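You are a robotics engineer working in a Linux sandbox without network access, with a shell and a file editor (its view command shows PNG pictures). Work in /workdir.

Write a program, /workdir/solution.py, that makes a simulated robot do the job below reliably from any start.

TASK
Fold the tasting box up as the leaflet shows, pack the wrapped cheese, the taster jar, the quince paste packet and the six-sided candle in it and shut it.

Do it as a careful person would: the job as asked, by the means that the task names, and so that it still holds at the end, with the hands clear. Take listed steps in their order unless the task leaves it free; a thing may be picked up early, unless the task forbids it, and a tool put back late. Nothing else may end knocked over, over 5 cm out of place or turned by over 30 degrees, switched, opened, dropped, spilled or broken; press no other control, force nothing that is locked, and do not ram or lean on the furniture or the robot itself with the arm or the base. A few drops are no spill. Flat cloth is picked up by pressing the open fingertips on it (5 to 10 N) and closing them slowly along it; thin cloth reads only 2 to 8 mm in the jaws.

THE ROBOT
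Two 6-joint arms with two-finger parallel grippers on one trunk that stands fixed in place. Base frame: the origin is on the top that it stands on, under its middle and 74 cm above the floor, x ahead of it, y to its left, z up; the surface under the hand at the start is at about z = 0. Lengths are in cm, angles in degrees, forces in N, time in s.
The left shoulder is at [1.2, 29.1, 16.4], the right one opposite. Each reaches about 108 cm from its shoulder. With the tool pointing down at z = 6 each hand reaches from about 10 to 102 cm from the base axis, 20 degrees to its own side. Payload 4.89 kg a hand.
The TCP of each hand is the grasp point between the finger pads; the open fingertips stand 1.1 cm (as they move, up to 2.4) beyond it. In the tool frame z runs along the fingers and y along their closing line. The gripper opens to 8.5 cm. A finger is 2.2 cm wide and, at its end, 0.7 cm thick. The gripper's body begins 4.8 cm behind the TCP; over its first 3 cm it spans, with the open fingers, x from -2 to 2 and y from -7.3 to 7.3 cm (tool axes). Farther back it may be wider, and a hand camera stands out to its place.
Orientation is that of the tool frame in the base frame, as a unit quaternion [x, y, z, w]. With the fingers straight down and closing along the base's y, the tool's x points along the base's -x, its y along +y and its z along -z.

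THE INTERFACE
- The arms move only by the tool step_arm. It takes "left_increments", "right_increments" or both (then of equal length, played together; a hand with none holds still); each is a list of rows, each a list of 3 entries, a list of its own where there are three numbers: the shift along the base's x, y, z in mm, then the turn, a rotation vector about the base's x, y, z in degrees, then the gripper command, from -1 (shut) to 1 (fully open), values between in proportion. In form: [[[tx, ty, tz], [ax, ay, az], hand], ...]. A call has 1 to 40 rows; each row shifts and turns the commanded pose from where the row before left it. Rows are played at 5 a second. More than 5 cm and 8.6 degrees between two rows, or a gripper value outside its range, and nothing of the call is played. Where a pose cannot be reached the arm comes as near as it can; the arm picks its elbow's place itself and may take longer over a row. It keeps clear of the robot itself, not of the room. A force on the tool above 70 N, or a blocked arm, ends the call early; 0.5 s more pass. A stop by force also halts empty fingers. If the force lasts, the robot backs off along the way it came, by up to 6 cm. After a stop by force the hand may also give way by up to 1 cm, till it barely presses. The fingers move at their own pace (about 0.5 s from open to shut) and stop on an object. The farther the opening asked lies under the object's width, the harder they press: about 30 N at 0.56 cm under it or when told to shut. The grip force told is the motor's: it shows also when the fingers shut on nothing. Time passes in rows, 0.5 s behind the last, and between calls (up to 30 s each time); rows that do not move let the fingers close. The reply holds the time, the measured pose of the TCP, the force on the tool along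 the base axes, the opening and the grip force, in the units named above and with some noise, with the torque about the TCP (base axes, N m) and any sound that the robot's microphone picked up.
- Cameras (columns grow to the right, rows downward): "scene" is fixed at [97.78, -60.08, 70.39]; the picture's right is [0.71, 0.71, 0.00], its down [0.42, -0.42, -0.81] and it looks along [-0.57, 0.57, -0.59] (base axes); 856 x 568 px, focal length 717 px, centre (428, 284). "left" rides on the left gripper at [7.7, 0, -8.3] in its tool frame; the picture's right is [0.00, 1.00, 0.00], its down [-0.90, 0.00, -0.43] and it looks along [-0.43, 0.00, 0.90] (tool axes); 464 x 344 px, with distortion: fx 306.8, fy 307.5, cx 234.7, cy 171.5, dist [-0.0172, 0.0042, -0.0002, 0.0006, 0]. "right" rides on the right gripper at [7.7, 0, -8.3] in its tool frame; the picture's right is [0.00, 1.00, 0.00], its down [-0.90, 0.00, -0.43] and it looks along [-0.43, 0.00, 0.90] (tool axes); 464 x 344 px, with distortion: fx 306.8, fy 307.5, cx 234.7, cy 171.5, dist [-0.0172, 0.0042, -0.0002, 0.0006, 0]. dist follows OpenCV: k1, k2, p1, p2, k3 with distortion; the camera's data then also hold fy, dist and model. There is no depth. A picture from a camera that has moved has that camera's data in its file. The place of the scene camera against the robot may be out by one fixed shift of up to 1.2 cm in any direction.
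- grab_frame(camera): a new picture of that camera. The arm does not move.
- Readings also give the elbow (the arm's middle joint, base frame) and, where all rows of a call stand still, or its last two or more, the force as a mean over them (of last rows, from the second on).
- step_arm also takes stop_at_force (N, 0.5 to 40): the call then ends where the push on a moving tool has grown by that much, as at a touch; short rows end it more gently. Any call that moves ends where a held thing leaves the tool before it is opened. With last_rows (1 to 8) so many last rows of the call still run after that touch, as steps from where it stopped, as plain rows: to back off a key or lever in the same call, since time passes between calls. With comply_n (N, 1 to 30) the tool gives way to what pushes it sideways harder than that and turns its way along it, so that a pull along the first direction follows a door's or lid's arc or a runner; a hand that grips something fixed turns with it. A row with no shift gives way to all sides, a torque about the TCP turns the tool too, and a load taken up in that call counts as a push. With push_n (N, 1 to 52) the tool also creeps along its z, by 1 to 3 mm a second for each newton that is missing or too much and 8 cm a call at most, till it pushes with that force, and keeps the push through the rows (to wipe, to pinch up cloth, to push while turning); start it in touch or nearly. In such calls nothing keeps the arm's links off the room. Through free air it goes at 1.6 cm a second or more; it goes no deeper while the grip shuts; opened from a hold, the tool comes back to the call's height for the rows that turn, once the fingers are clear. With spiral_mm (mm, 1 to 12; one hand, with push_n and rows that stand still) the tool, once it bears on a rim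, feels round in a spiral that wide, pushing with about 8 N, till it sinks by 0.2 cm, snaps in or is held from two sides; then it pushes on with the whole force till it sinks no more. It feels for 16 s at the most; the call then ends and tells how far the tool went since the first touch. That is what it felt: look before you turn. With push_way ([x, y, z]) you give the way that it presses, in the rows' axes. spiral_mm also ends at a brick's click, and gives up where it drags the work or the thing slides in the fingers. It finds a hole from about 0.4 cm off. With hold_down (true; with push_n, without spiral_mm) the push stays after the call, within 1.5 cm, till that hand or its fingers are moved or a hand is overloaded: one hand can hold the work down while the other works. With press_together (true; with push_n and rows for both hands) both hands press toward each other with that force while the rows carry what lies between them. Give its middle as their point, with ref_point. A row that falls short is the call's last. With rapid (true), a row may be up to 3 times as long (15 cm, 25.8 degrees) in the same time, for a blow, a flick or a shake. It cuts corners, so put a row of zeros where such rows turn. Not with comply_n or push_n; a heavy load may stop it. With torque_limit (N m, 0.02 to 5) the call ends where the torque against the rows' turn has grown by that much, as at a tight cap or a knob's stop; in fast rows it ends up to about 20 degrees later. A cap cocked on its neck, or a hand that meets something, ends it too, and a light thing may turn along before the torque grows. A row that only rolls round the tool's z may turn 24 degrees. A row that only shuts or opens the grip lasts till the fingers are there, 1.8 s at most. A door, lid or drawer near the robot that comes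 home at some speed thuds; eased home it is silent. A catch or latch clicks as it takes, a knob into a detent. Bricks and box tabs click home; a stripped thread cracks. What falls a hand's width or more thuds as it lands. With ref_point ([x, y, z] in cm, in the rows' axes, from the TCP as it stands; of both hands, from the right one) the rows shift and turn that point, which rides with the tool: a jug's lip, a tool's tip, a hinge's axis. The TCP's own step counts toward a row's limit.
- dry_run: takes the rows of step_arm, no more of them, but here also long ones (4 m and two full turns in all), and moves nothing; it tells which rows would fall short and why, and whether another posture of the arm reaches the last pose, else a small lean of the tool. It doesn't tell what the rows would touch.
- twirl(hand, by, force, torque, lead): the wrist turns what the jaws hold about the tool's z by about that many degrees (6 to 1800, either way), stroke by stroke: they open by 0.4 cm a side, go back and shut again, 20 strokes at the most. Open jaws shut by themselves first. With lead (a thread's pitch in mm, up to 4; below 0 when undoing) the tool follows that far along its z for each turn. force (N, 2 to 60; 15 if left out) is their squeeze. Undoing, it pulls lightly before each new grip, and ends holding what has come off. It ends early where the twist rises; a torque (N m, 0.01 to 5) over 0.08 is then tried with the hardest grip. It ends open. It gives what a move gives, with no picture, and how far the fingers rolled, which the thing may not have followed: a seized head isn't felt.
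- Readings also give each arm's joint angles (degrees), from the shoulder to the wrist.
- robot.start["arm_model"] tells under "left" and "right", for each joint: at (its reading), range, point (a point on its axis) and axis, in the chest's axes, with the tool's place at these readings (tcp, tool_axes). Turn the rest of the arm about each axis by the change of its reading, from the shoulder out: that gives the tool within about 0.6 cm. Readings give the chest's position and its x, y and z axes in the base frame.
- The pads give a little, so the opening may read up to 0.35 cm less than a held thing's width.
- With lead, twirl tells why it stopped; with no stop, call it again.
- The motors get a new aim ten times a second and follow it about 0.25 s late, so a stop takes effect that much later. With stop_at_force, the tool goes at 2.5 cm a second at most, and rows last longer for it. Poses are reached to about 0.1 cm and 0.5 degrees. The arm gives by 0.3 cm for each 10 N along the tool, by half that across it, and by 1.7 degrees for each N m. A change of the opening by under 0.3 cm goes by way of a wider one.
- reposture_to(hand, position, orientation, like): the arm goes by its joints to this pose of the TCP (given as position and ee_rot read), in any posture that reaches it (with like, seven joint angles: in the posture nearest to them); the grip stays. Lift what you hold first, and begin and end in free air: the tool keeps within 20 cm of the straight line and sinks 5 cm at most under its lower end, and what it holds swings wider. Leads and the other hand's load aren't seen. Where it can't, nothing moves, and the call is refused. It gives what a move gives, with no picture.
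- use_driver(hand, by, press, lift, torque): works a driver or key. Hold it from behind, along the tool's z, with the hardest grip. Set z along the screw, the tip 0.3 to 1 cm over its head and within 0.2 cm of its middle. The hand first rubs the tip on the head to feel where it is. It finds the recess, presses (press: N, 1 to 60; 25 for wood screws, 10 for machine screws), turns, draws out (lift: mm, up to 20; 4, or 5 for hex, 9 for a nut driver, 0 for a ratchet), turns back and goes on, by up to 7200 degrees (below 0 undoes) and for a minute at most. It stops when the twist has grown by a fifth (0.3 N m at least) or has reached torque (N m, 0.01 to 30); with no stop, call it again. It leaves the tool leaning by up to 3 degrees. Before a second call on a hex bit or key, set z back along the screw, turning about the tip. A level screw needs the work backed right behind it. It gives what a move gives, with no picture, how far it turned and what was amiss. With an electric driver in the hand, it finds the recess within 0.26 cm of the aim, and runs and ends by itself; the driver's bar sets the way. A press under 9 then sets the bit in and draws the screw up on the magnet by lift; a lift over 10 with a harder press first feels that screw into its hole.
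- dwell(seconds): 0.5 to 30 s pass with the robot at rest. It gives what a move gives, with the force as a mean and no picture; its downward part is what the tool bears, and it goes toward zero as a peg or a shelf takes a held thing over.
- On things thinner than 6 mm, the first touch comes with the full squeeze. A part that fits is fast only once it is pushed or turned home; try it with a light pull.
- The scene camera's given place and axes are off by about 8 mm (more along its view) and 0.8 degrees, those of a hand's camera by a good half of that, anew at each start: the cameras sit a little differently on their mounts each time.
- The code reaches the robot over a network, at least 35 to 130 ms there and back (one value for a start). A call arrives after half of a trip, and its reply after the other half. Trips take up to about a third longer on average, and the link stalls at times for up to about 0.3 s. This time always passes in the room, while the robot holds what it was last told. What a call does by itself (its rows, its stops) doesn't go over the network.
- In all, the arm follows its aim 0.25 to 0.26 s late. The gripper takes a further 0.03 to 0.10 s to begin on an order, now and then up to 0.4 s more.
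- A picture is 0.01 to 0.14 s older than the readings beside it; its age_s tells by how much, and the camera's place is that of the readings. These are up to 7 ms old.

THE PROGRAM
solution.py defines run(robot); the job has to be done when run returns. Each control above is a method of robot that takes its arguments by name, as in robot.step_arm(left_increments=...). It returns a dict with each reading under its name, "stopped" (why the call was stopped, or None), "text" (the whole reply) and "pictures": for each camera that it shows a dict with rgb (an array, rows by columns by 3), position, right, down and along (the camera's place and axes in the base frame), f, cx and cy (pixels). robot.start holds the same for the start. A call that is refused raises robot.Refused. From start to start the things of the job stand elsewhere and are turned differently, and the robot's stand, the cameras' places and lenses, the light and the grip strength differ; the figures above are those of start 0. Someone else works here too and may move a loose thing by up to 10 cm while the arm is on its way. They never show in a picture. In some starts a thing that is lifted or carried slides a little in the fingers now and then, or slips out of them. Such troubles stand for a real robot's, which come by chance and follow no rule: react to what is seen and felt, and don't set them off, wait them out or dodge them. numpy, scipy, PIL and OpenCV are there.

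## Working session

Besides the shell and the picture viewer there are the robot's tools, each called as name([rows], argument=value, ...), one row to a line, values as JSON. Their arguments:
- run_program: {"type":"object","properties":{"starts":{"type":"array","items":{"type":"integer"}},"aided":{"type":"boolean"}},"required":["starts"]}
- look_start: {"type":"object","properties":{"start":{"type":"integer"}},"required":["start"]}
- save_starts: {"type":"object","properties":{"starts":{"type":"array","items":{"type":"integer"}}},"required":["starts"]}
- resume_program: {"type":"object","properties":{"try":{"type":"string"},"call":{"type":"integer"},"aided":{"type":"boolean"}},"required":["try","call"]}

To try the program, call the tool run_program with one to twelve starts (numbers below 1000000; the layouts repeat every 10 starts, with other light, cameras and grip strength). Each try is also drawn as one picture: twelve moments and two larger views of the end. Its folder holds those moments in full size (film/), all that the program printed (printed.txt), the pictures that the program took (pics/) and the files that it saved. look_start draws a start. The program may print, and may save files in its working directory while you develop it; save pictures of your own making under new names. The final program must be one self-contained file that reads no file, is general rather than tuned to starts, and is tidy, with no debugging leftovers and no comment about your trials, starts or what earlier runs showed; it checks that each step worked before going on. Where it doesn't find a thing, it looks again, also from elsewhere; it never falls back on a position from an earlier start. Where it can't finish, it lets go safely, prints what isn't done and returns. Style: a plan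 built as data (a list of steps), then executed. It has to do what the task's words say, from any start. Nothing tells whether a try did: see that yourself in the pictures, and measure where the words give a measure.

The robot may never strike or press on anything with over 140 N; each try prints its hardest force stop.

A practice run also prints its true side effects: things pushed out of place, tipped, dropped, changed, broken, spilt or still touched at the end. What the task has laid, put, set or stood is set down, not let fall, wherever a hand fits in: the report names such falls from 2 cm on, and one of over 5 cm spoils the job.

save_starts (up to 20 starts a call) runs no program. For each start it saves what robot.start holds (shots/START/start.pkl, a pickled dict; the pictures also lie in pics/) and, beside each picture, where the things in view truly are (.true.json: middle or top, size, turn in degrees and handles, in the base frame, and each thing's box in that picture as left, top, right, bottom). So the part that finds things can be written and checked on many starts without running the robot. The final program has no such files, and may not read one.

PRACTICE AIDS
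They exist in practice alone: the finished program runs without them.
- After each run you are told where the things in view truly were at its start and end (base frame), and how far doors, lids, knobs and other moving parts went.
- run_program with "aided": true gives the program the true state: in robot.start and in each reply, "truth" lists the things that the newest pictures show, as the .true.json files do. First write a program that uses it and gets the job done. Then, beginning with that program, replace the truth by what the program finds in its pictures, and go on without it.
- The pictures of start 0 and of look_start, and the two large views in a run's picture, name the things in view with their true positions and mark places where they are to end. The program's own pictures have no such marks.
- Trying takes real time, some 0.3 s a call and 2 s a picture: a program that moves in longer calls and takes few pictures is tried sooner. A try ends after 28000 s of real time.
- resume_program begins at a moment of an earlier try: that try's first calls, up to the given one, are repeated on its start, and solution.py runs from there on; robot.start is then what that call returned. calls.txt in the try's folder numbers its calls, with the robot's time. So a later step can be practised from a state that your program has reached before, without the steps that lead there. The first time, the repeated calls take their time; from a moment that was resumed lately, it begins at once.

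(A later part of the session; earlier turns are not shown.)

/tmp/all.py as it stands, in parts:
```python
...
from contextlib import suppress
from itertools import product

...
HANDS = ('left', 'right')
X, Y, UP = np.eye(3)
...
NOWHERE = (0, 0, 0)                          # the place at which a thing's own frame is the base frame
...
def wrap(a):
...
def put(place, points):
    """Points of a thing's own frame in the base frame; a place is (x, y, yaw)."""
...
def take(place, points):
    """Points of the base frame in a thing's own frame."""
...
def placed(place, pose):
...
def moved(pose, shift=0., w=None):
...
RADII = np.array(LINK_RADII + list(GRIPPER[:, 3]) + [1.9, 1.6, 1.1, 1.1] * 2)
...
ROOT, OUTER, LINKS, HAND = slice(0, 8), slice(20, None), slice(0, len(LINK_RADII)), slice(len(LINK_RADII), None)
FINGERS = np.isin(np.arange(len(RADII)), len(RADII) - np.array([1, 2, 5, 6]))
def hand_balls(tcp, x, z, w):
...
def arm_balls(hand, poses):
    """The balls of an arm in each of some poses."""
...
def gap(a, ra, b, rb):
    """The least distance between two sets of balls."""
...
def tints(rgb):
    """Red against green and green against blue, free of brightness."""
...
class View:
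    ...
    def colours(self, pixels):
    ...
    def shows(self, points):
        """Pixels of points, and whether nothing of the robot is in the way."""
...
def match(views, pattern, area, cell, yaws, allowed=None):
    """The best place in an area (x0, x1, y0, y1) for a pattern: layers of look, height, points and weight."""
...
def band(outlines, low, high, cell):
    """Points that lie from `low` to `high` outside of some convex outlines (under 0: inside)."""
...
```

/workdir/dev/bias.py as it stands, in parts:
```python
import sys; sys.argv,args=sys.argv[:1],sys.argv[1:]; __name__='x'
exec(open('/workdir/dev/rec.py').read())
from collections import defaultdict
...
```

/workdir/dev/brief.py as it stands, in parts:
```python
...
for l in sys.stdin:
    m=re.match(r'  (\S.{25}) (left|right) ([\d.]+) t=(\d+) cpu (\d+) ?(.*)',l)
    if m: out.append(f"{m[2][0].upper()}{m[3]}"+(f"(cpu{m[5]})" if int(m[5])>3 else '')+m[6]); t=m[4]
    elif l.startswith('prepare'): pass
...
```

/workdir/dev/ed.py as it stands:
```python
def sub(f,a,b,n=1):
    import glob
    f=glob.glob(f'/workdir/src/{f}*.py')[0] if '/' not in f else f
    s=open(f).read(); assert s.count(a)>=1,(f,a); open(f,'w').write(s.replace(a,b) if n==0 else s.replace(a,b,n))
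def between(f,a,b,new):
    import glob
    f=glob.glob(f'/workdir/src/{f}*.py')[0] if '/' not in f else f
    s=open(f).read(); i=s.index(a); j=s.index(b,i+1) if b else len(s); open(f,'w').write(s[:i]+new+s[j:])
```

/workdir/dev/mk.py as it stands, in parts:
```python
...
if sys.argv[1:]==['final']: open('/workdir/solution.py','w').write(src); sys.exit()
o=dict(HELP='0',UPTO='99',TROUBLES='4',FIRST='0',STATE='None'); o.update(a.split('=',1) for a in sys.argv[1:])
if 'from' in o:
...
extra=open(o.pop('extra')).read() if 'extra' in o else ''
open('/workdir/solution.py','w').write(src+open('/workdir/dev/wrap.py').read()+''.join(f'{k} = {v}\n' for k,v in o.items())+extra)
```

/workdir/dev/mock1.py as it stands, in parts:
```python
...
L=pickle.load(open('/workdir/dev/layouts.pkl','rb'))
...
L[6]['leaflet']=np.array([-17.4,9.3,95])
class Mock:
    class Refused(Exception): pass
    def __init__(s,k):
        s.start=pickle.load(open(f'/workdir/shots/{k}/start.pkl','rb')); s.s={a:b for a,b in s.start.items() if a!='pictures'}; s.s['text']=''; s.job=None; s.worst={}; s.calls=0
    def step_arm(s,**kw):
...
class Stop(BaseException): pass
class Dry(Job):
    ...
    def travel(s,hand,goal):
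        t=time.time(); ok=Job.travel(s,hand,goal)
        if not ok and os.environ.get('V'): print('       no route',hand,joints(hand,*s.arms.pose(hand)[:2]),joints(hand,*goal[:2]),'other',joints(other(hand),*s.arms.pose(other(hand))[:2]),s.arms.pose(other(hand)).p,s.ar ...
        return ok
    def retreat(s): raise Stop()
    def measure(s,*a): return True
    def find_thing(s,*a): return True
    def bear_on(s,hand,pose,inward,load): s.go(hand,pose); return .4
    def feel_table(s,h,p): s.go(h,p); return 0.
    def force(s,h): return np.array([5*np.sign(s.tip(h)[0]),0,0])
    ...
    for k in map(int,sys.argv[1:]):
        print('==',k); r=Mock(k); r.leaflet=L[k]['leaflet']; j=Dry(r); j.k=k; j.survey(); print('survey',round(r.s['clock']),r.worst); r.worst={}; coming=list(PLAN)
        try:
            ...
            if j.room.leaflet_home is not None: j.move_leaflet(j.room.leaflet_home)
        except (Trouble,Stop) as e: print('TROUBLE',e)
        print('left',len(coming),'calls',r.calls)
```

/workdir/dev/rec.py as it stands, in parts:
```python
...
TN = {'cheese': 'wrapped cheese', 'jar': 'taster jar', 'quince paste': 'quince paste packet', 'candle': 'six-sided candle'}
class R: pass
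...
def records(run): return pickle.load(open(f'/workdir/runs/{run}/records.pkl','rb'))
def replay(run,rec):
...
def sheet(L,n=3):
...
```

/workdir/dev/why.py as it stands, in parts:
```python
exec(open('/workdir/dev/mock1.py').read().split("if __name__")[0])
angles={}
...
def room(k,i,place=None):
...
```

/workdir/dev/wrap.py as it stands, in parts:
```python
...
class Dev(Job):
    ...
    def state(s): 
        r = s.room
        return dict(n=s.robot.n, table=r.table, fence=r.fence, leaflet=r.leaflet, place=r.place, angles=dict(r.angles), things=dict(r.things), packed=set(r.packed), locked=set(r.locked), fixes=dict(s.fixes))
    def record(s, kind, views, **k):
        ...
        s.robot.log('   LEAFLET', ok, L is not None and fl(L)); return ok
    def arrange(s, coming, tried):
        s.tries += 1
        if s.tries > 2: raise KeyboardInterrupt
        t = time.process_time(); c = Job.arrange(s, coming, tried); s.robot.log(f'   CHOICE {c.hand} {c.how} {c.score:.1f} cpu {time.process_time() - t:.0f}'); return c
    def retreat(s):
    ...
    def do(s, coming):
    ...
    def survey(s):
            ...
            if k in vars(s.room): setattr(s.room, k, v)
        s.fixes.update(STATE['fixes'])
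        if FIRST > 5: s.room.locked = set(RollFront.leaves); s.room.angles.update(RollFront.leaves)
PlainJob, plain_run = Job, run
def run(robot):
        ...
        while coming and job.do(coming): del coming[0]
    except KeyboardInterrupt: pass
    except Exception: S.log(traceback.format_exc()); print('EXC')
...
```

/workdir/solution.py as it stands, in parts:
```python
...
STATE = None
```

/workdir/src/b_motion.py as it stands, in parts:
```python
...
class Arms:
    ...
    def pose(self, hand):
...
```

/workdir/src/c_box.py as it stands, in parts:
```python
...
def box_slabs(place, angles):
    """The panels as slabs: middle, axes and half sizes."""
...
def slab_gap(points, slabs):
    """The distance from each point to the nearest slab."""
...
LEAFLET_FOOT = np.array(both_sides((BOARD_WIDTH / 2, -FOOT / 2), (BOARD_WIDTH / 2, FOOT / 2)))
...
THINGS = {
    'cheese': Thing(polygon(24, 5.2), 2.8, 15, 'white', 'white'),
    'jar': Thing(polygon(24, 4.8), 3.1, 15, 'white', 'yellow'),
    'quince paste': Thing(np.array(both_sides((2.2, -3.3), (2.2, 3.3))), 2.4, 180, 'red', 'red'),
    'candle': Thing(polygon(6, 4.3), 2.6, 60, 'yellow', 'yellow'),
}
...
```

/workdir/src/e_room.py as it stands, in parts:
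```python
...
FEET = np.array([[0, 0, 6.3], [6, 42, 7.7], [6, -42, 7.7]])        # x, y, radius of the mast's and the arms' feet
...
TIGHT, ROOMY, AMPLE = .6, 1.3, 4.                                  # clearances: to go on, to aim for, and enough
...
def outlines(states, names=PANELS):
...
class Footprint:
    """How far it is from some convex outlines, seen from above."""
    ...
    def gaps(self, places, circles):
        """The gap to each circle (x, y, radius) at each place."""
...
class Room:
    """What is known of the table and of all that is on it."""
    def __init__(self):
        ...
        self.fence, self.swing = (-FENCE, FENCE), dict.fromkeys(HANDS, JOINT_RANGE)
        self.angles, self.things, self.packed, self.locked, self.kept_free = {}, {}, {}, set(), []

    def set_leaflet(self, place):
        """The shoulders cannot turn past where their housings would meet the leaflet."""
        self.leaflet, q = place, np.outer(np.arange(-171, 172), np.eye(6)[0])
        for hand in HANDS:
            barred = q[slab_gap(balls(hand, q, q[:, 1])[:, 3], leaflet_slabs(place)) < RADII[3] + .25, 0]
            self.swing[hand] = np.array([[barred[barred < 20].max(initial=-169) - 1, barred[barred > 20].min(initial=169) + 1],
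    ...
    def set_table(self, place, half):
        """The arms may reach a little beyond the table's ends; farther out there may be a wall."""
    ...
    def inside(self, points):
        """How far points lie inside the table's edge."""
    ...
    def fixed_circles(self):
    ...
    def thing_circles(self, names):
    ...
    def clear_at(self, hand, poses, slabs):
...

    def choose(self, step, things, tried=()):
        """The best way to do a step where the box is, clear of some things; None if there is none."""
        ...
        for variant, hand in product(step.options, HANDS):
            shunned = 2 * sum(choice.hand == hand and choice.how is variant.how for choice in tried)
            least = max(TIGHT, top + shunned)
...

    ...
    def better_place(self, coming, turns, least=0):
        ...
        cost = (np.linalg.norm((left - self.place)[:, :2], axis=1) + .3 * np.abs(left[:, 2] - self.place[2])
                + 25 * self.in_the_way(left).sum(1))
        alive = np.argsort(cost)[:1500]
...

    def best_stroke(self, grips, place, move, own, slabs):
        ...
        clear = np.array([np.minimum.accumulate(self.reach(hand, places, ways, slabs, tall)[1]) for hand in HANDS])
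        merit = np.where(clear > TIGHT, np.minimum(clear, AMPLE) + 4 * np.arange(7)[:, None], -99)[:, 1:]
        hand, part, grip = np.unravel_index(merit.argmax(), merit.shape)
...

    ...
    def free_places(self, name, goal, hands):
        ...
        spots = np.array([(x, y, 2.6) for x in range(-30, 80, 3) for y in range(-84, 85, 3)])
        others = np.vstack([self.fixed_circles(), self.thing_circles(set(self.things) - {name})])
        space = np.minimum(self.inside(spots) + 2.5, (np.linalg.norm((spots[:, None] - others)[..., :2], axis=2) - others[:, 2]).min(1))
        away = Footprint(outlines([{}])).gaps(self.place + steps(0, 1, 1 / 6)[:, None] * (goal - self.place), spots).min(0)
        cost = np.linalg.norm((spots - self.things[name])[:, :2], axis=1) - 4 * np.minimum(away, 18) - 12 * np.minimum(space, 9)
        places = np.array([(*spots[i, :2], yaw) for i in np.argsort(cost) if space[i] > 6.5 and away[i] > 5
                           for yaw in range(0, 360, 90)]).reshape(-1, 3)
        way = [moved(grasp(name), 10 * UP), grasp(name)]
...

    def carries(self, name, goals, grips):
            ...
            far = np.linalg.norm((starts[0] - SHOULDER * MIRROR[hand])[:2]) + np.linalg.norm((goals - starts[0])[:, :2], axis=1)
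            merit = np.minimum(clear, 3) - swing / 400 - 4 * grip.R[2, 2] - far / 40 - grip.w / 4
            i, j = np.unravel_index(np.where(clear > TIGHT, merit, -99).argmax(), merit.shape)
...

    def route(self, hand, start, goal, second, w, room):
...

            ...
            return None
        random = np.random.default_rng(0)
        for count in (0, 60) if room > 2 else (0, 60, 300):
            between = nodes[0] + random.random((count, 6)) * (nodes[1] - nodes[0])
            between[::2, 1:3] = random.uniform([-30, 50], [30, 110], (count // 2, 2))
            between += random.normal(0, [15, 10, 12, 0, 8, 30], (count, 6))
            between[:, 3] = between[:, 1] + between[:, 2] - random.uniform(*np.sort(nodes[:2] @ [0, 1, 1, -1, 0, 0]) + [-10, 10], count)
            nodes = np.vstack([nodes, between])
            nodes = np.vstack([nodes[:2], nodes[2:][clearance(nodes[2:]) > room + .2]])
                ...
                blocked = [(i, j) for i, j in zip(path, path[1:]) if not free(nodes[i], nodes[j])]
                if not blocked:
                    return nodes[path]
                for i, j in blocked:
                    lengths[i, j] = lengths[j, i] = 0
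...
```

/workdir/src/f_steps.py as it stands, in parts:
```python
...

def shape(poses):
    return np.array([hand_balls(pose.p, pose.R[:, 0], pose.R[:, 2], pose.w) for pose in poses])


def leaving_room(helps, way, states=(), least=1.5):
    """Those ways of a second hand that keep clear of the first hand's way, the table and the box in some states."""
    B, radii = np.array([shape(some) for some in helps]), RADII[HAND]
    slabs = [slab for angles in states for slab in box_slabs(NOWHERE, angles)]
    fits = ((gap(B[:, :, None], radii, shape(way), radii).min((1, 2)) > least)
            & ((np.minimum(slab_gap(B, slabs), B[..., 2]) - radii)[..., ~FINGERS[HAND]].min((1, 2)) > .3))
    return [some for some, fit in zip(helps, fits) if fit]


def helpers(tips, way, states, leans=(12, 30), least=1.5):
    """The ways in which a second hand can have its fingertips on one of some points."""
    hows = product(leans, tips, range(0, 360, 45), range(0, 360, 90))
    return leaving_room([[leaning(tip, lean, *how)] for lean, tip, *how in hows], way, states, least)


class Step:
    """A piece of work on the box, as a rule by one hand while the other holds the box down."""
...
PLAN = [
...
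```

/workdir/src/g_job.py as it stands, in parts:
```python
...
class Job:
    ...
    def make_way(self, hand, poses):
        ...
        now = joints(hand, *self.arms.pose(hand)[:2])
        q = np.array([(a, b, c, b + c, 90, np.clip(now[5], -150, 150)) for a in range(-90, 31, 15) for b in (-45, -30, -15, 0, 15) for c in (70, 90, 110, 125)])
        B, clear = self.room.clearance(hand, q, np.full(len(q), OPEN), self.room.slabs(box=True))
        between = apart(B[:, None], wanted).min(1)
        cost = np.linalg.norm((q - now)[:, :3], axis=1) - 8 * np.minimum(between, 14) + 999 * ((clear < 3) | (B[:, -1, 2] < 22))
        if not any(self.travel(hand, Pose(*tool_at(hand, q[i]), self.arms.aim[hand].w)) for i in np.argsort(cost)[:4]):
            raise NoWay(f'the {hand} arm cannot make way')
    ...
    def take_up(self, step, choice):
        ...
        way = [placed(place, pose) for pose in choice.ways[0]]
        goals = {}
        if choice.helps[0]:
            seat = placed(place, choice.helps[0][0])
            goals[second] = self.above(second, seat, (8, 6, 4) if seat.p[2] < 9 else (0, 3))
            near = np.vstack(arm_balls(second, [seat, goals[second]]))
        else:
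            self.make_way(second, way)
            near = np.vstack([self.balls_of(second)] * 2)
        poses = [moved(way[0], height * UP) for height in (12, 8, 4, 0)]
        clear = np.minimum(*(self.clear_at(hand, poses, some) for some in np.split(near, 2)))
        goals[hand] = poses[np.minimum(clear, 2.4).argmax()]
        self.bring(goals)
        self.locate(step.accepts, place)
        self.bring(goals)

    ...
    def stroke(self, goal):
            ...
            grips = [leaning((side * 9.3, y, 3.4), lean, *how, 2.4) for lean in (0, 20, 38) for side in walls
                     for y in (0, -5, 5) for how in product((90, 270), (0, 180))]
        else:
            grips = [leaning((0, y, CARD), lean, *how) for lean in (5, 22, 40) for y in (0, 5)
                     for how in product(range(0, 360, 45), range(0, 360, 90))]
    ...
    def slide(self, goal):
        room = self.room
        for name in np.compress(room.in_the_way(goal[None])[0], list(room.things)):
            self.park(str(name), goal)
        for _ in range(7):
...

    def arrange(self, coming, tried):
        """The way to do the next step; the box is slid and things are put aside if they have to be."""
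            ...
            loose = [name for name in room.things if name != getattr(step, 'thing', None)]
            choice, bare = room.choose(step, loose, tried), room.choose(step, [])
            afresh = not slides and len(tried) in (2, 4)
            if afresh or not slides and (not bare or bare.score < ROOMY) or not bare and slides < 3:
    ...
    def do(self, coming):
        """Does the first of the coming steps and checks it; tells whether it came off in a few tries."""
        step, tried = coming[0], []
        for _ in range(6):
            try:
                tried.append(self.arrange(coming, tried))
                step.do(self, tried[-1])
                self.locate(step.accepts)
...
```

```bash
cd /workdir; python3 - <<'E'
exec(open('dev/ed.py').read())
between('g_','        goals = {}\n        if choice.helps[0]:','        self.bring(goals)\n        self.locate(step','''        if choice.helps[0]:
            seat = placed(place, choice.helps[0][0])
            seats = [moved(seat, height * UP) for height in ((8, 6, 4, 2) if seat.p[2] < 9 else (0, 3))]
        else:
            self.make_way(second, way)
            seat, seats = self.arms.pose(second), [self.arms.pose(second)]
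        poses = [moved(way[0], height * UP) for height in (12, 8, 4, 0)]
        seated, *hovering = arm_balls(second, [seat, *seats])
        clear = np.minimum(np.minimum(self.clear_at(second, seats)[:, None], self.clear_at(hand, poses, seated)),
                           [self.clear_at(hand, poses, some) for some in hovering])
        i, j = np.unravel_index(np.minimum(clear, 2.4).argmax(), clear.shape)
        goals = {second: seats[i], hand: poses[j]}
''')
sub('g_','for a in range(-90, 31, 15) for b in','for a in range(-135, 136, 15) for b in')
sub('g_',"cost = np.linalg.norm((q - now)[:, :3], axis=1) - 8 * np.minimum(between, 14) + 999 * ((clear < 3) | (B[:, -1, 2] < 22))",
 "cost = (np.linalg.norm((q - now)[:, :3], axis=1) - 8 * np.minimum(between, 14) - 40 * np.minimum(between, 2)\n                + 999 * ((clear < 3) | (B[:, -1, 2] < 22)))")
sub('g_',"for i in np.argsort(cost)[:4]):","for i in np.argsort(cost)[[0, 1, 3, 7, 15]]):")
sub('e_',"others = np.vstack([self.fixed_circles(), self.thing_circles(set(self.things) - {name})])","others = np.vstack([self.fixed_circles(), FEET[1:] + 9 * UP, self.thing_circles(self.things)])")
sub('/workdir/dev/mock1.py',"    def retreat(s): raise Stop()\n","""    def retreat(s):
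        s.nt=getattr(s,'nt',0)+1
        if s.nt>5: raise Stop()
        Job.retreat(s)
""")
sub('/workdir/dev/mock1.py',"class Mock:","""def jitter(k):
    g=np.random.default_rng(k); b=L[k%10]; s=np.array([g.uniform(-4,4),g.uniform(-9,9),0])
    for _ in range(5000):
        d=dict(table=(b['table'][0]+s,b['table'][1]),leaflet=b['leaflet']+s+g.uniform(-1,1,3)*[2,4,6],place=b['place']+s+g.uniform(-1,1,3)*[3,5,14],things={})
        r=Room(); r.set_table(*d['table']); r.leaflet=d['leaflet']; F=Footprint(outlines([{}])); C=r.fixed_circles()
        if F.gaps(d['place'][None],C[3:]).min()<1 or Footprint([LEAFLET_FOOT]).gaps(d['leaflet'][None],FEET).min()<-1 or r.inside(put(d['place'],[(x,y,0) for x in(-7,7) for y in(-15,30)])).min()<0: 
            if _%50==49: s*=.8
            continue
        for n,p in b['things'].items():
            for _ in range(300):
                q=p+s+g.uniform(-1,1,3)*[10,8,180]; c=np.array([[*q[:2],3.5]]); O=np.vstack([C,r.thing_circles(r.things)])
                if r.inside(c)[0]>3 and F.gaps(d['place'][None],c).min()>.5 and (np.linalg.norm(O[:,:2]-q[:2],axis=1)-O[:,2]).min()>5: r.things[n]=q; break
        if len(r.things)==4: d['things']=r.things; return d
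class Mock:""")
sub('/workdir/dev/mock1.py',"shots/{k}/start.pkl","shots/{k%10}/start.pkl")
sub('/workdir/dev/mock1.py',"        print('==',k); r=Mock(k)","        if k>9: L[k]=jitter(k)\n        print('==',k); r=Mock(k)")
sub('/workdir/dev/mock1.py',"        except (Trouble,Stop) as e","        except (Trouble,Stop,Exception) as e")
sub('/workdir/dev/mock1.py',"print('TROUBLE',e)","print('TROUBLE',repr(e), '' if isinstance(e,(Trouble,Stop)) else __import__('traceback').format_exc()[-400:])")
E
cat > dev/mocks.sh <<'E'
#!/bin/bash
# mocks.sh K...: two at a time -> /tmp/mock_K.txt
cd /workdir; echo "$@" | tr ' ' '\n' | xargs -P2 -I{} sh -c 'V=1 python3 dev/mock1.py {} > /tmp/mock_{}.txt 2>&1'
E
cat > dev/ms.py <<'E'
"""ms.py K...: one line per mock log"""
import sys,re,os
for k in sys.argv[1:]:
    if not os.path.exists(f'/tmp/mock_{k}.txt'): continue
    out=[]; nr=0; t='?'
    for l in open(f'/tmp/mock_{k}.txt'):
        m=re.match(r'  (\S.{25}) (left|right) ([\d.]+) t=(\d+) cpu (\d+) ?(.*)',l)
        if m: out.append(f"{m[2][0].upper()}"+(m[3] if float(m[3])<2 else '')+(f"(cpu{m[5]})" if int(m[5])>25 else '')+m[6]); t=m[4]
        elif 'no route' in l: nr+=1
        elif l.startswith(('prepare','==','survey')): out.append(l[l.find('{'):].strip() if l.startswith('survey') and '{}' not in l else '')
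        elif l.strip().startswith('stroke'): out.append('s')
        elif l.strip().startswith('park'): out.append('p')
        elif l.strip().startswith('leaflet'): out.append('LF')
        else: out.append('<'+re.sub(r'\s+',' ',l.strip())[:100]+'>')
    print(k,' '.join(filter(None,out)),'t',t,'noroute',nr)
E
timeout 560 bash dev/mocks.sh 8 3 1 2 0 5 9 7 4 6; python3 dev/ms.py 0 1 2 3 4 5 6 7 8 9
```

```text
0 R L R s R R R s R L L1.6 p s R L L R L L L s L s L1.5 <left 0 calls 337> t 931 noroute 1
1 p s L s R s R R1.5 R s R L L L L R L p L L L L L <shut the box: there is no way for the arms> <shut the box: there is no way for the arms> <shut the box: there is no way for the arms> <shut the box: there is no way for the arms> <shut the box: there is no way for the arms> <shut the box: there is no way for the arms> <TROUBLE Stop()> <left 1 calls 350> t 888 noroute 37
2 L s R R R L L L R s L L L L p R R R R L s L <left 0 calls 317> t 881 noroute 3
3 R p s L R p s R R s R L s L L R p s <fold up the left wing: there is no way for the arms> <fold up the left wing: there is no way for the arms> s R(cpu67) L L(cpu29) L L L s L{'room right': -0.2} s L <left 0 calls 397> t 1106 noroute 21
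4 L s R R R1.7 R s R1.5 L L p s L R L L L L p L L L s L <left 0 calls 332> t 909 noroute 1
5 R L R R R R s L s L L R L R R L L p L s L s L1.2 <left 0 calls 325> t 878 noroute 1
6 L s L R R R p R L p s L L L L L R L R R L s L <left 0 calls 321> t 848 noroute 0
7 R p s L R s R L R L L s L L L L L p L L p L L s L <left 0 calls 343> t 911 noroute 3
8 LF s s L L s L L L s L R R s R R R R p L L p L L R s L LF <left 0 calls 378> t 1060 noroute 3
9 R L R s R R R0.9 p s L1.5 s L L R L L R R L R s L s L1.7 <left 0 calls 332> t 902 noroute 2
```

```bash
cd /workdir; grep "no route" /tmp/mock_1.txt | sed -n '1,5p' | cut -c1-260; grep -v "no route" /tmp/mock_1.txt | grep -E "stroke|shut|lid f"| head -8;  grep "no route" /tmp/mock_3.txt | sed -n '2,7p'| cut -c1-260; grep -E "stroke" /tmp/mock_3.txt
```

```text
       no route right [ 30.  -15.   70.   55.   90.   77.9] [ 32.5   6.3 125.6 142.5  95.7 -62.1] other [ 36.    7.1 106.4 118.4  89.6  -4.9] [41.1 -0.3 19.7] [ 26.2 -14.8  55.7] [10.1] -> [40.7 -6.9 10.6] [9.4] [-1.4] 0.0
       no route left [ 29.9   2.  110.3 112.3  90.  -71. ] [ 29.9   6.8 116.6 123.5  90.  -71. ] other [  9.3  -5.6 120.4 122.   71.3 -68.6] [ 46.2 -14.   20.7] [40.7  6.6 19.8] [1.4] -> [40.7  6.6 12.8] [-2.1] [-2.1] 0.0
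       no route left [ 29.9   2.  110.3 112.3  90.  -71. ] [ 29.9   6.8 116.6 123.5  90.  -71. ] other [  9.3  -5.6 120.4 122.   71.3 -68.6] [ 46.2 -14.   20.7] [40.7  6.6 19.8] [1.4] -> [40.7  6.6 12.8] [-2.1] [-2.1] 0.0
       no route left [ 29.9   2.  110.3 112.3  90.  -71. ] [ 29.9   6.8 116.6 123.5  90.  -71. ] other [  9.3  -5.6 120.4 122.   71.3 -68.6] [ 46.2 -14.   20.7] [40.7  6.6 19.8] [1.4] -> [40.7  6.6 12.8] [-2.1] [-2.1] 0.0
       no route left [ 29.9   2.  110.3 112.3  90.  -71. ] [ 29.9   6.8 116.6 123.5  90.  -71. ] other [  9.3  -5.6 120.4 122.   71.3 -68.6] [ 46.2 -14.   20.7] [40.7  6.6 19.8] [1.4] -> [40.7  6.6 12.8] [-2.1] [-2.1] 0.0
     stroke [52.5 -8.8  4.1] -> [44.9 -3.1  4.1] goal [44.5 -2.8  4.1]
     stroke [44.9 -3.1  4.1] -> [46.9 -3.1  4.1] goal [46.9 -3.1  4.1]
     stroke [46.9 -3.1  4.1] -> [ 48.9   8.9 -48.4] goal [ 48.9   8.9 -48.4]
     stroke [ 48.9   8.9 -48.4] -> [ 48.9  -0.1 -10.9] goal [ 48.9  -0.1 -10.9]
  fold the lid forward       left 3.2 t=888 cpu 0 
shut the box: there is no way for the arms
shut the box: there is no way for the arms
shut the box: there is no way for the arms
       no route right [ 30.  -45.  125.   80.   90.   27.8] [  36.6    5.3  120.3  116.2   82.4 -141.3] other [ 40.6   4.2 103.3 107.5  90.  -52.1] [35.6 -1.1 22.8] [ 15.4 -21.1  29. ] [5.9] -> [29.6 -3.8 10.6] [5.7] [-4.4] 0.0
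       no route right [148.2   3.1 121.  106.9 100.4 149.7] [ 49.   20.  100.7 109.   87.1  13.9] other [ 53.1  17.   87.9 104.9  90.  -47.1] [ 31.4 -14.3  22.8] [-30.5 -30.   11.1] [5.5] -> [29.9  7.7 10.6] [5.] [-5.8] 0.0
       no route right [148.2   3.1 121.  106.9 100.4 149.7] [ 49.   20.  100.7 109.   87.1  13.9] other [ 49.9 -35.4 131.9  96.6  90.   39.7] [11.4 14.7 22.4] [-30.5 -30.   11.1] [5.5] -> [29.9  7.7 10.6] [5.] [5.] 5.3
       no route right [148.2   3.1 121.  106.9 100.4 149.7] [ 49.   20.  100.7 109.   87.1  13.9] other [ 75.  -45.   90.   45.   90.   39.7] [-5.  31.1 50. ] [-30.5 -30.   11.1] [5.5] -> [29.9  7.7 10.6] [5.] [5.] 5.2
       no route right [148.2   3.1 121.  106.9 100.4 149.7] [ 49.   20.  100.7 109.   87.1  13.9] other [ 49.9 -35.4 131.9  96.6  90.   39.7] [11.4 14.7 22.4] [-30.5 -30.   11.1] [5.5] -> [29.9  7.7 10.6] [5.] [5.] 5.8
       no route right [148.2   3.1 121.  106.9 100.4 149.7] [ 49.   20.  100.7 109.   87.1  13.9] other [ 75.  -45.   90.   45.   90.   39.7] [-5.  31.1 50. ] [-30.5 -30.   11.1] [5.5] -> [29.9  7.7 10.6] [5.] [5.] 5.0
     stroke [ 18.3   2.4 -25.2] -> [ 24.3   8.4 -10.2] goal [ 24.3   8.4 -10.2]
     stroke [ 24.3   8.4 -10.2] -> [26.3  2.4  4.8] goal [26.3  2.4  4.8]
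     stroke [26.3  2.4  4.8] -> [24.3 -3.6 19.8] goal [24.3 -3.6 19.8]
     stroke [24.3 -3.6 19.8] -> [26.3 -0.6 -2.7] goal [26.3 -0.6 -2.7]
     stroke [26.3 -0.6 -2.7] -> [ 22.3 -12.6 -10.2] goal [ 22.3 -12.6 -10.2]
     stroke [ 22.3 -12.6 -10.2] -> [ 22.3 -18.6 -10.2] goal [ 22.3 -18.6 -10.2]
     stroke [ 22.3 -18.6 -10.2] -> [ 24.3  -9.6 -10.2] goal [ 24.3  -9.6 -10.2]
     stroke [ 24.3  -9.6 -10.2] -> [ 22.3  -6.6 -55.2] goal [ 22.3  -6.6 -55.2]
```

```bash
cd /workdir; python3 - <<'E'
exec(open('dev/ed.py').read())
between('f_','def shape(poses):','def helpers(','''def shape(poses):
    return np.array([hand_balls(pose.p, pose.R[:, 0], pose.R[:, 2], pose.w) for pose in poses])


def spares_box(way, states):
    """Whether all of a hand but its fingertips keeps clear of the table and of the box in some states."""
    B, slabs = shape(way), [slab for angles in states for slab in box_slabs(NOWHERE, angles)]
    return (np.minimum(slab_gap(B, slabs), B[..., 2]) - RADII[HAND])[:, ~FINGERS[HAND]].min() > .3


def leaving_room(helps, way, states=(), least=1.5):
    """Those ways of a second hand that keep clear of the first hand's way, the table and the box in some states."""
    B, radii = np.array([shape(some) for some in helps]), RADII[HAND]
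    slabs = [slab for angles in states for slab in box_slabs(NOWHERE, angles)]
    fits = ((gap(B[:, :, None], radii, shape(way), radii).min((1, 2)) > least)
            & ((np.minimum(slab_gap(B, slabs), B[..., 2]) - radii)[..., ~FINGERS[HAND]].min((1, 2)) > .3))
    return [some for some, fit in zip(helps, fits) if fit]


''')
between('f_','def spares_box','def helpers(','''def sparing(ways, states):
    """Those ways on which all of a hand but its fingertips keeps clear of the table and of the box in some states."""
    B, slabs = np.array([shape(way) for way in ways]), [slab for angles in states for slab in box_slabs(NOWHERE, angles)]
    return list(compress(ways, (np.minimum(slab_gap(B, slabs), B[..., 2]) - RADII[HAND])[..., ~FINGERS[HAND]].min((1, 2)) > .3))


def leaving_room(helps, way, states=(), least=1.5):
    """Those ways of a second hand that also keep clear of the first hand's way."""
    helps, first = sparing(helps, states), shape(way)
    return [some for some in helps if gap(shape(some)[:, None], RADII[HAND], first, RADII[HAND]).min() > least]


''')
sub('a_','from itertools import product','from itertools import compress, product')
sub('g_','''                     for y in (0, -5, 5) for how in product((90, 270), (0, 180))]
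''','''                     for y in (0, -5, 5) for how in product((90, 270), (0, 180))]
            grips = [way[0] for way in sparing([[moved(grip, up * UP) for up in (0, 4, 8, 12)] for grip in grips], [room.angles])]
''')
sub('g_','''for name in np.compress(room.in_the_way(goal[None])[0], list(room.things)):
            self.park(str(name), goal)''','''for name in compress(list(room.things), room.in_the_way(goal[None])[0]):
            self.park(name, goal)''')
sub('e_','''{}, {}, {}, set(), []
''','''{}, {}, {}, set(), []
        self.failures, self.random, self.passed = 0, np.random.default_rng(0), {hand: np.zeros((0, 6)) for hand in HANDS}

    def whim(self, *shape):
        """A little chance in each choice after a step has failed, so that the next try is not the same."""
        return self.failures * self.random.random(shape)
''')
sub('e_','def choose(self, step, things, tried=()):','def choose(self, step, things):')
sub('e_','shunned = 2 * sum(choice.hand == hand and choice.how is variant.how for choice in tried)','shunned = self.whim()')
sub('e_','25 * self.in_the_way(left).sum(1))','25 * self.in_the_way(left).sum(1) + 4 * self.whim(len(left)))')
sub('e_','np.minimum(clear, AMPLE) + 4 * np.arange(7)[:, None], -99)','np.minimum(clear, AMPLE) + 4 * np.arange(7)[:, None] + 2 * self.whim(*clear.shape), -99)')
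sub('e_','- far / 40 - grip.w / 4','- far / 40 - grip.w / 4 + self.whim(*clear.shape) / 2')
sub('e_','- 12 * np.minimum(space, 9)\n','- 12 * np.minimum(space, 9)\n        cost += 80 * (spots[:, 0] < 10)\n')
between('e_','        random = np.random.default_rng(0)\n        for count','            between += random','''        random = self.random
        for count in (0, 60) if room > 2 else (0, 60, 300):
            between = nodes[0] + random.random((count, 6)) * (nodes[1] - nodes[0])
            between[::3, 1:3] = random.uniform([-30, 50], [30, 110], (count // 3, 2))
            between[1::3, 1:3] = random.uniform([-45, 95], [-5, 145], (count // 3, 2))
''')
sub('e_','nodes = np.vstack([nodes, between])','nodes = np.vstack([nodes, between, self.passed[hand][:30 * (count == 60)]])')
sub('e_','''                if not blocked:
''','''                if not blocked:
                    self.passed[hand] = np.vstack([nodes[path], self.passed[hand][:30]])
''')
sub('g_','def arrange(self, coming, tried):','def arrange(self, coming):')
sub('g_',"choice, bare = room.choose(step, loose, tried), room.choose(step, [])\n            afresh = not slides and len(tried) in (2, 4)","choice, bare = room.choose(step, loose), room.choose(step, [])\n            afresh = not slides and room.failures in (2, 4)")
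sub('g_','''        step, tried = coming[0], []
        for _ in range(6):
            try:
                tried.append(self.arrange(coming, tried))
                step.do(self, tried[-1])''','''        step = coming[0]
        for self.room.failures in range(6):
            try:
                step.do(self, self.arrange(coming))''')
sub('/workdir/dev/wrap.py','def arrange(s, coming, tried):','def arrange(s, coming):')
sub('/workdir/dev/wrap.py','Job.arrange(s, coming, tried)','Job.arrange(s, coming)')
sub('/workdir/dev/wrap.py','if s.tries > 2:','if s.tries > 4:')
sub('/workdir/dev/wrap.py','packed=set(r.packed)','packed=dict(r.packed), leaflet_home=r.leaflet_home')
sub('/workdir/dev/wrap.py',"        s.fixes.update(STATE['fixes'])\n","        s.fixes.update(STATE['fixes']); s.room.set_leaflet(s.room.leaflet)\n")
sub('/workdir/dev/wrap.py',"    except KeyboardInterrupt: pass","        if job.room.leaflet_home is not None and not coming: job.move_leaflet(job.room.leaflet_home)\n    except KeyboardInterrupt: pass")
sub('/workdir/dev/mk.py',"TROUBLES='4'","TROUBLES='7'")
E
(bash dev/mocks.sh 1 3 >/dev/null 2>&1 &) ; cat dev/rec.py
```

```text
"""Replays recorded looks: rec.py RUN idx... draws the fit (red) and the truth (green) into v/a.png."""
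import sys,pickle,glob,time,os,json
os.environ['OMP_NUM_THREADS']=os.environ['OPENBLAS_NUM_THREADS']='1'
exec(compile(''.join(open(f).read() for f in sorted(glob.glob('/workdir/src/*.py'))),'/tmp/all.py','exec'))
np.set_printoptions(precision=2,suppress=True,linewidth=200)
TN = {'cheese': 'wrapped cheese', 'jar': 'taster jar', 'quince paste': 'quince paste packet', 'candle': 'six-sided candle'}
class R: pass
import functools
@functools.cache
def records(run): return pickle.load(open(f'/workdir/runs/{run}/records.pkl','rb'))
def replay(run,rec):
    files=[f for f in sorted(glob.glob(f'/workdir/runs/{run}/pics/*.png'),key=lambda f:int(os.path.basename(f).split('_')[0])) if not os.path.basename(f).startswith('000_')]
    files=files[-1-max(v[0] for r in records(run) for v in r['views']):]
    r=R(); r.start=pickle.load(open('/workdir/shots/0/start.pkl','rb')); j=Job(r); j.fixes.update(rec['state']['fixes'])
    for k,v in rec['state'].items():
        if k in vars(j.room): setattr(j.room,k,v.copy() if hasattr(v,'copy') else v)
    V=[]
    for i,cam,poses in rec['views']:
        f=files[i]; assert cam in f,(f,cam); p=json.load(open(f[:-3]+'json')); p['rgb']=cv2.imread(f)[...,::-1]
        V.append(View(cam,p,{h:Pose(*v) for h,v in poses.items()},j.fixes))
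    return j,V
def draw(v,models,size=(464,344)):
    I=v.rgb[...,::-1].astype('u1').copy(); c=None
    for place,angles,col in models:
        F=panel_frames(place,angles)
        for n,p in PANELS.items():
            P=np.column_stack([p.outline,np.full(len(p.outline),.15)])@F[n][0].T+F[n][1]; px,ok=v.project(P)
            if ok.any(): cv2.polylines(I,[(px*16).astype('i4')],True,col,1,cv2.LINE_AA,4)
        c=v.project(put(place,[[0,3,0]]))[0][0]
    if I.shape[1]>size[0]:
        x,y=(np.clip(c-np.array(size)/2,0,np.array(I.shape[1::-1])-size)).astype(int) if c is not None else (0,0); I=I[y:y+size[1],x:x+size[0]]
    return I
def sheet(L,n=3):
    L=L+[L[0]*0]*(-len(L)%n); cv2.imwrite('/workdir/v/a.png',np.vstack([np.hstack(L[i:i+n]) for i in range(0,len(L),n)]))
if __name__=='__main__':
    run=sys.argv[1]; recs=records(run); L=[]
    for i in map(int,sys.argv[2:]):
        rec=recs[i]; j,V=replay(run,rec); P,A=rec['true']
        if rec['kind']=='measure': print(i,j.measure(V,rec['unsure']),j.room.place-P,{n:(round(a),round(A.get(n,999))) for n,a in j.room.angles.items()})
        L+=[draw(v,[(P,A,(0,255,0))]*('T' in os.environ)+[(j.room.place,j.room.angles,(0,0,255))]*('N' not in os.environ)) for v in V]
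    sheet(L)
```

```bash
cd /workdir; cat > dev/t8.py <<'E'
exec(open('/workdir/dev/rec.py').read().split("if __name__")[0])
L=[]
for run in sys.argv[1:]:
    recs=records(run); step=None
    for i,rec in enumerate(recs):
        if rec['kind']=='step': step=rec['i']
        if rec['kind']=='measure' and step in range(12,16):
            rec['state']['packed']={}; j,V=replay(run,rec); name=PLAN[step].thing; o=rec['T'][TN[name]]; P=np.array([*o['centre'][:2],0])
            v=min(V[:2],key=lambda v:np.linalg.norm(v.position-P))
            for n in THINGS:
                if n!=name and n not in j.room.things: j.room.packed[n]=take(j.room.place,[*rec['T'][TN[n]]['centre'][:2],0])
            global_match=match; sc=[]
            def match(*a,**k): r=global_match(*a,**k); sc.append(round(r[0],2)); return r
            ok=j.find_thing(name,[v],P); match=global_match; print(run,i,name,ok,sc,j.room.things.get(name,P+99)[:2]-P[:2])
            L.append(v.rgb[...,::-1].astype('u1'))
sheet(L,4)
E
python3 dev/t8.py 049_start4 049_start5 047_start5
```

```text
049_start4 64 cheese True [np.float64(0.34), np.float64(0.36)] [-0.1 -0.1]
049_start4 67 jar False [np.float64(0.11), np.float64(0.16)] [99. 99.]
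049_start4 71 quince paste False [np.float64(0.18), np.float64(0.17)] [99. 99.]
049_start4 74 candle True [np.float64(0.39), np.float64(0.39)] [ 0.1 -0.1]
049_start5 63 cheese True [np.float64(0.39), np.float64(0.4)] [-0.1  0. ]
049_start5 66 jar False [np.float64(0.15), np.float64(0.16)] [99. 99.]
049_start5 69 quince paste True [np.float64(0.57), np.float64(0.55)] [-0.5 -0.3]
049_start5 71 quince paste True [np.float64(0.5), np.float64(0.49)] [-0.1 -0.2]
047_start5 31 cheese True [np.float64(0.4), np.float64(0.4)] [-0.2 -0.1]
047_start5 34 jar False [np.float64(0.15), np.float64(0.17)] [99. 99.]
047_start5 37 quince paste False [np.float64(0.12), np.float64(0.14)] [99. 99.]
047_start5 40 candle True [np.float64(0.38), np.float64(0.38)] [ 0.4 -0.1]
```

View /workdir/v/a.png

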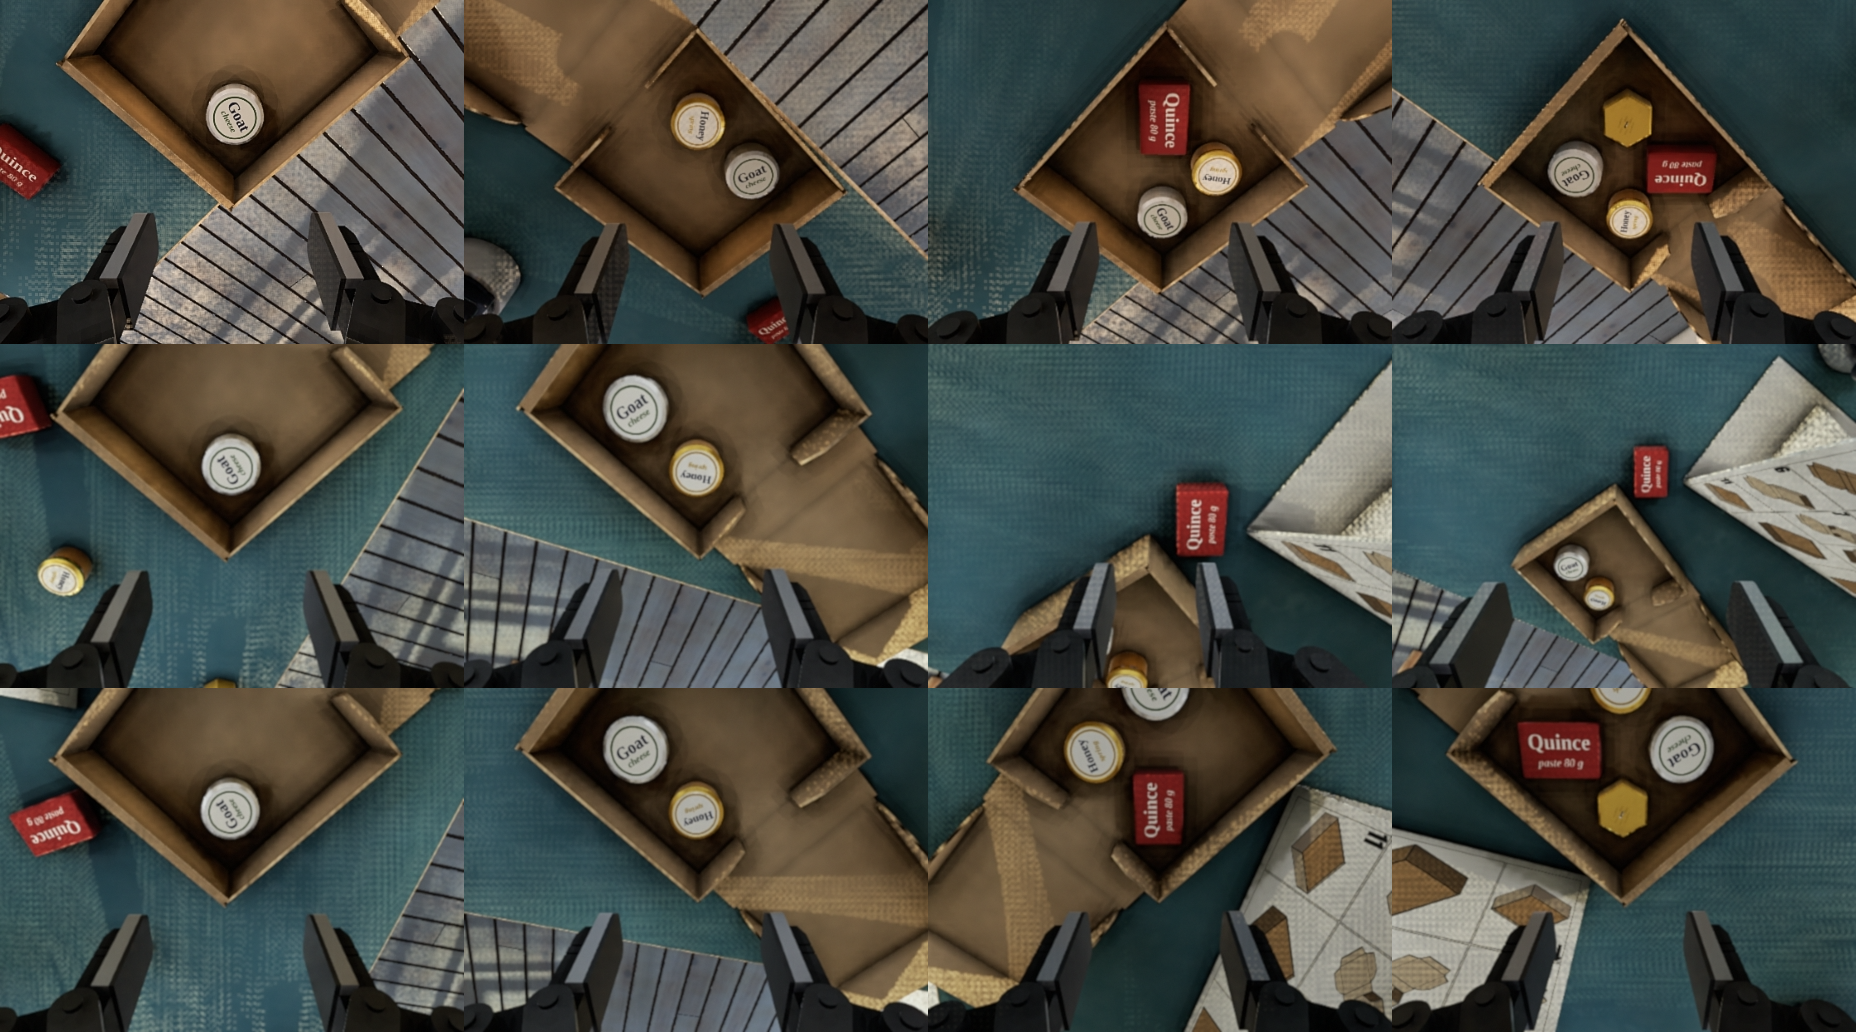

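```bash
cd /workdir; cat > dev/t9.py <<'E'
exec(open('/workdir/dev/rec.py').read().split("if __name__")[0])
from collections import defaultdict
for run in sys.argv[1:]:
    recs=records(run); S=defaultdict(list)
    for i,rec in enumerate(recs):
        if rec['kind'] not in('measure','thing') or (i%3 and rec['kind']=='measure'): continue
        rec['state']['packed']={}; j,V=replay(run,rec)
        for v in V[:3]:
            if v.camera=='scene' or j.room.place is None: continue
            for n,t in THINGS.items():
                o=rec['T'].get(TN[n])
                if not o or np.linalg.norm(v.eye-o['centre'])>45: continue
                P=np.array([*o['centre'][:2],o['yaw']+90*(n=='quince paste')]); z0=o['centre'][2]-t.height/2; inbox=z0>.15
                for key,lo,hi,z in (('mid',-9,-1,t.height),('rim',-.4,-.1,t.height),('ring',.5,1.2,t.height)):
                    pts=band([t.outline],lo,hi,.2); px,ok=v.shows(put(P,np.column_stack([pts,np.full(len(pts),z+z0)])))
                    if ok.all(): S[(n,key) if key!='ring' else ('ring',inbox)].append(v.colours(px))
    print(run)
    for k in sorted(S,key=str):
        c=np.vstack(S[k]); a,b=tints(c); print('  ',k,'a',np.percentile(a,[10,50,90]),'b',np.percentile(b,[10,50,90]),'R',np.percentile(c[:,0],[10,50,90]).round())
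E
python3 dev/t9.py 049_start4 049_start5 049_start6; python3 dev/ms.py 1 3
```

```text
049_start4
   ('candle', 'mid') a [0.2  0.24 0.28] b [0.69 0.93 1.05] R [170. 185. 214.]
   ('candle', 'rim') a [0.2  0.25 0.28] b [0.62 0.87 1.05] R [146. 180. 197.]
   ('cheese', 'mid') a [0.05 0.07 0.08] b [0.05 0.09 0.13] R [119. 183. 224.]
   ('cheese', 'rim') a [0.02 0.06 0.14] b [0.05 0.07 0.15] R [108. 175. 215.]
   ('jar', 'mid') a [0.07 0.09 0.13] b [0.08 0.13 0.22] R [141. 201. 220.]
   ('jar', 'rim') a [0.03 0.17 0.28] b [0.26 0.51 0.85] R [ 68. 168. 217.]
   ('quince paste', 'mid') a [0.3  0.79 1.26] b [0.09 0.15 0.27] R [100. 146. 196.]
   ('quince paste', 'rim') a [0.91 1.22 1.3 ] b [0.11 0.19 0.27] R [ 84. 139. 155.]
   ('ring', False) a [-0.42 -0.33  0.04] b [-0.05  0.07  0.19] R [18. 35. 95.]
   ('ring', True) a [0.27 0.42 1.15] b [0.23 0.47 0.9 ] R [ 24.  66. 139.]
049_start5
   ('candle', 'mid') a [0.14 0.18 0.21] b [0.73 0.87 0.99] R [175. 185. 206.]
   ('candle', 'rim') a [0.12 0.17 0.19] b [0.62 0.87 0.98] R [164. 186. 208.]
   ('cheese', 'mid') a [-0.01  0.    0.01] b [0.02 0.05 0.09] R [131. 178. 201.]
   ('cheese', 'rim') a [-0.04 -0.    0.03] b [0.01 0.03 0.09] R [131. 177. 203.]
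   ('jar', 'mid') a [0.   0.01 0.04] b [0.03 0.06 0.14] R [138. 191. 210.]
   ('jar', 'rim') a [0.03 0.09 0.22] b [0.25 0.52 0.79] R [111. 177. 215.]
   ('quince paste', 'mid') a [0.22 0.59 1.15] b [0.06 0.09 0.16] R [116. 137. 186.]
   ('quince paste', 'rim') a [0.89 1.11 1.2 ] b [0.04 0.09 0.14] R [ 92. 119. 135.]
   ('ring', False) a [-0.47 -0.38  0.04] b [-0.09 -0.02  0.17] R [19. 41. 99.]
   ('ring', True) a [0.23 0.31 0.46] b [0.37 0.52 0.69] R [26. 46. 70.]
049_start6
   ('cheese', 'mid') a [-0.01  0.    0.02] b [0.01 0.05 0.09] R [106. 170. 185.]
   ('cheese', 'rim') a [-0.05 -0.01  0.01] b [0.   0.03 0.05] R [120. 169. 192.]
   ('jar', 'mid') a [-0.01  0.01  0.03] b [0.01 0.04 0.13] R [114. 172. 185.]
   ('jar', 'rim') a [-0.09  0.06  0.17] b [0.14 0.36 0.81] R [ 64. 152. 191.]
   ('quince paste', 'mid') a [0.26 0.61 1.13] b [0.06 0.09 0.13] R [ 97. 115. 162.]
   ('quince paste', 'rim') a [0.78 1.14 1.44] b [-0.01  0.07  0.14] R [ 65.  92. 107.]
   ('ring', False) a [-0.51 -0.42  1.18] b [-0.12 -0.07  0.14] R [22. 36. 66.]
1 p s L s R s R R1.5 R s R L L L L R L p L L L L L s L <left 0 calls 348> t 943 noroute 1
3 R p s L R p s R R s R L s L L R p s L L L L L L s L{'room right': -0.2} s L <left 0 calls 369> t 1031 noroute 3
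```

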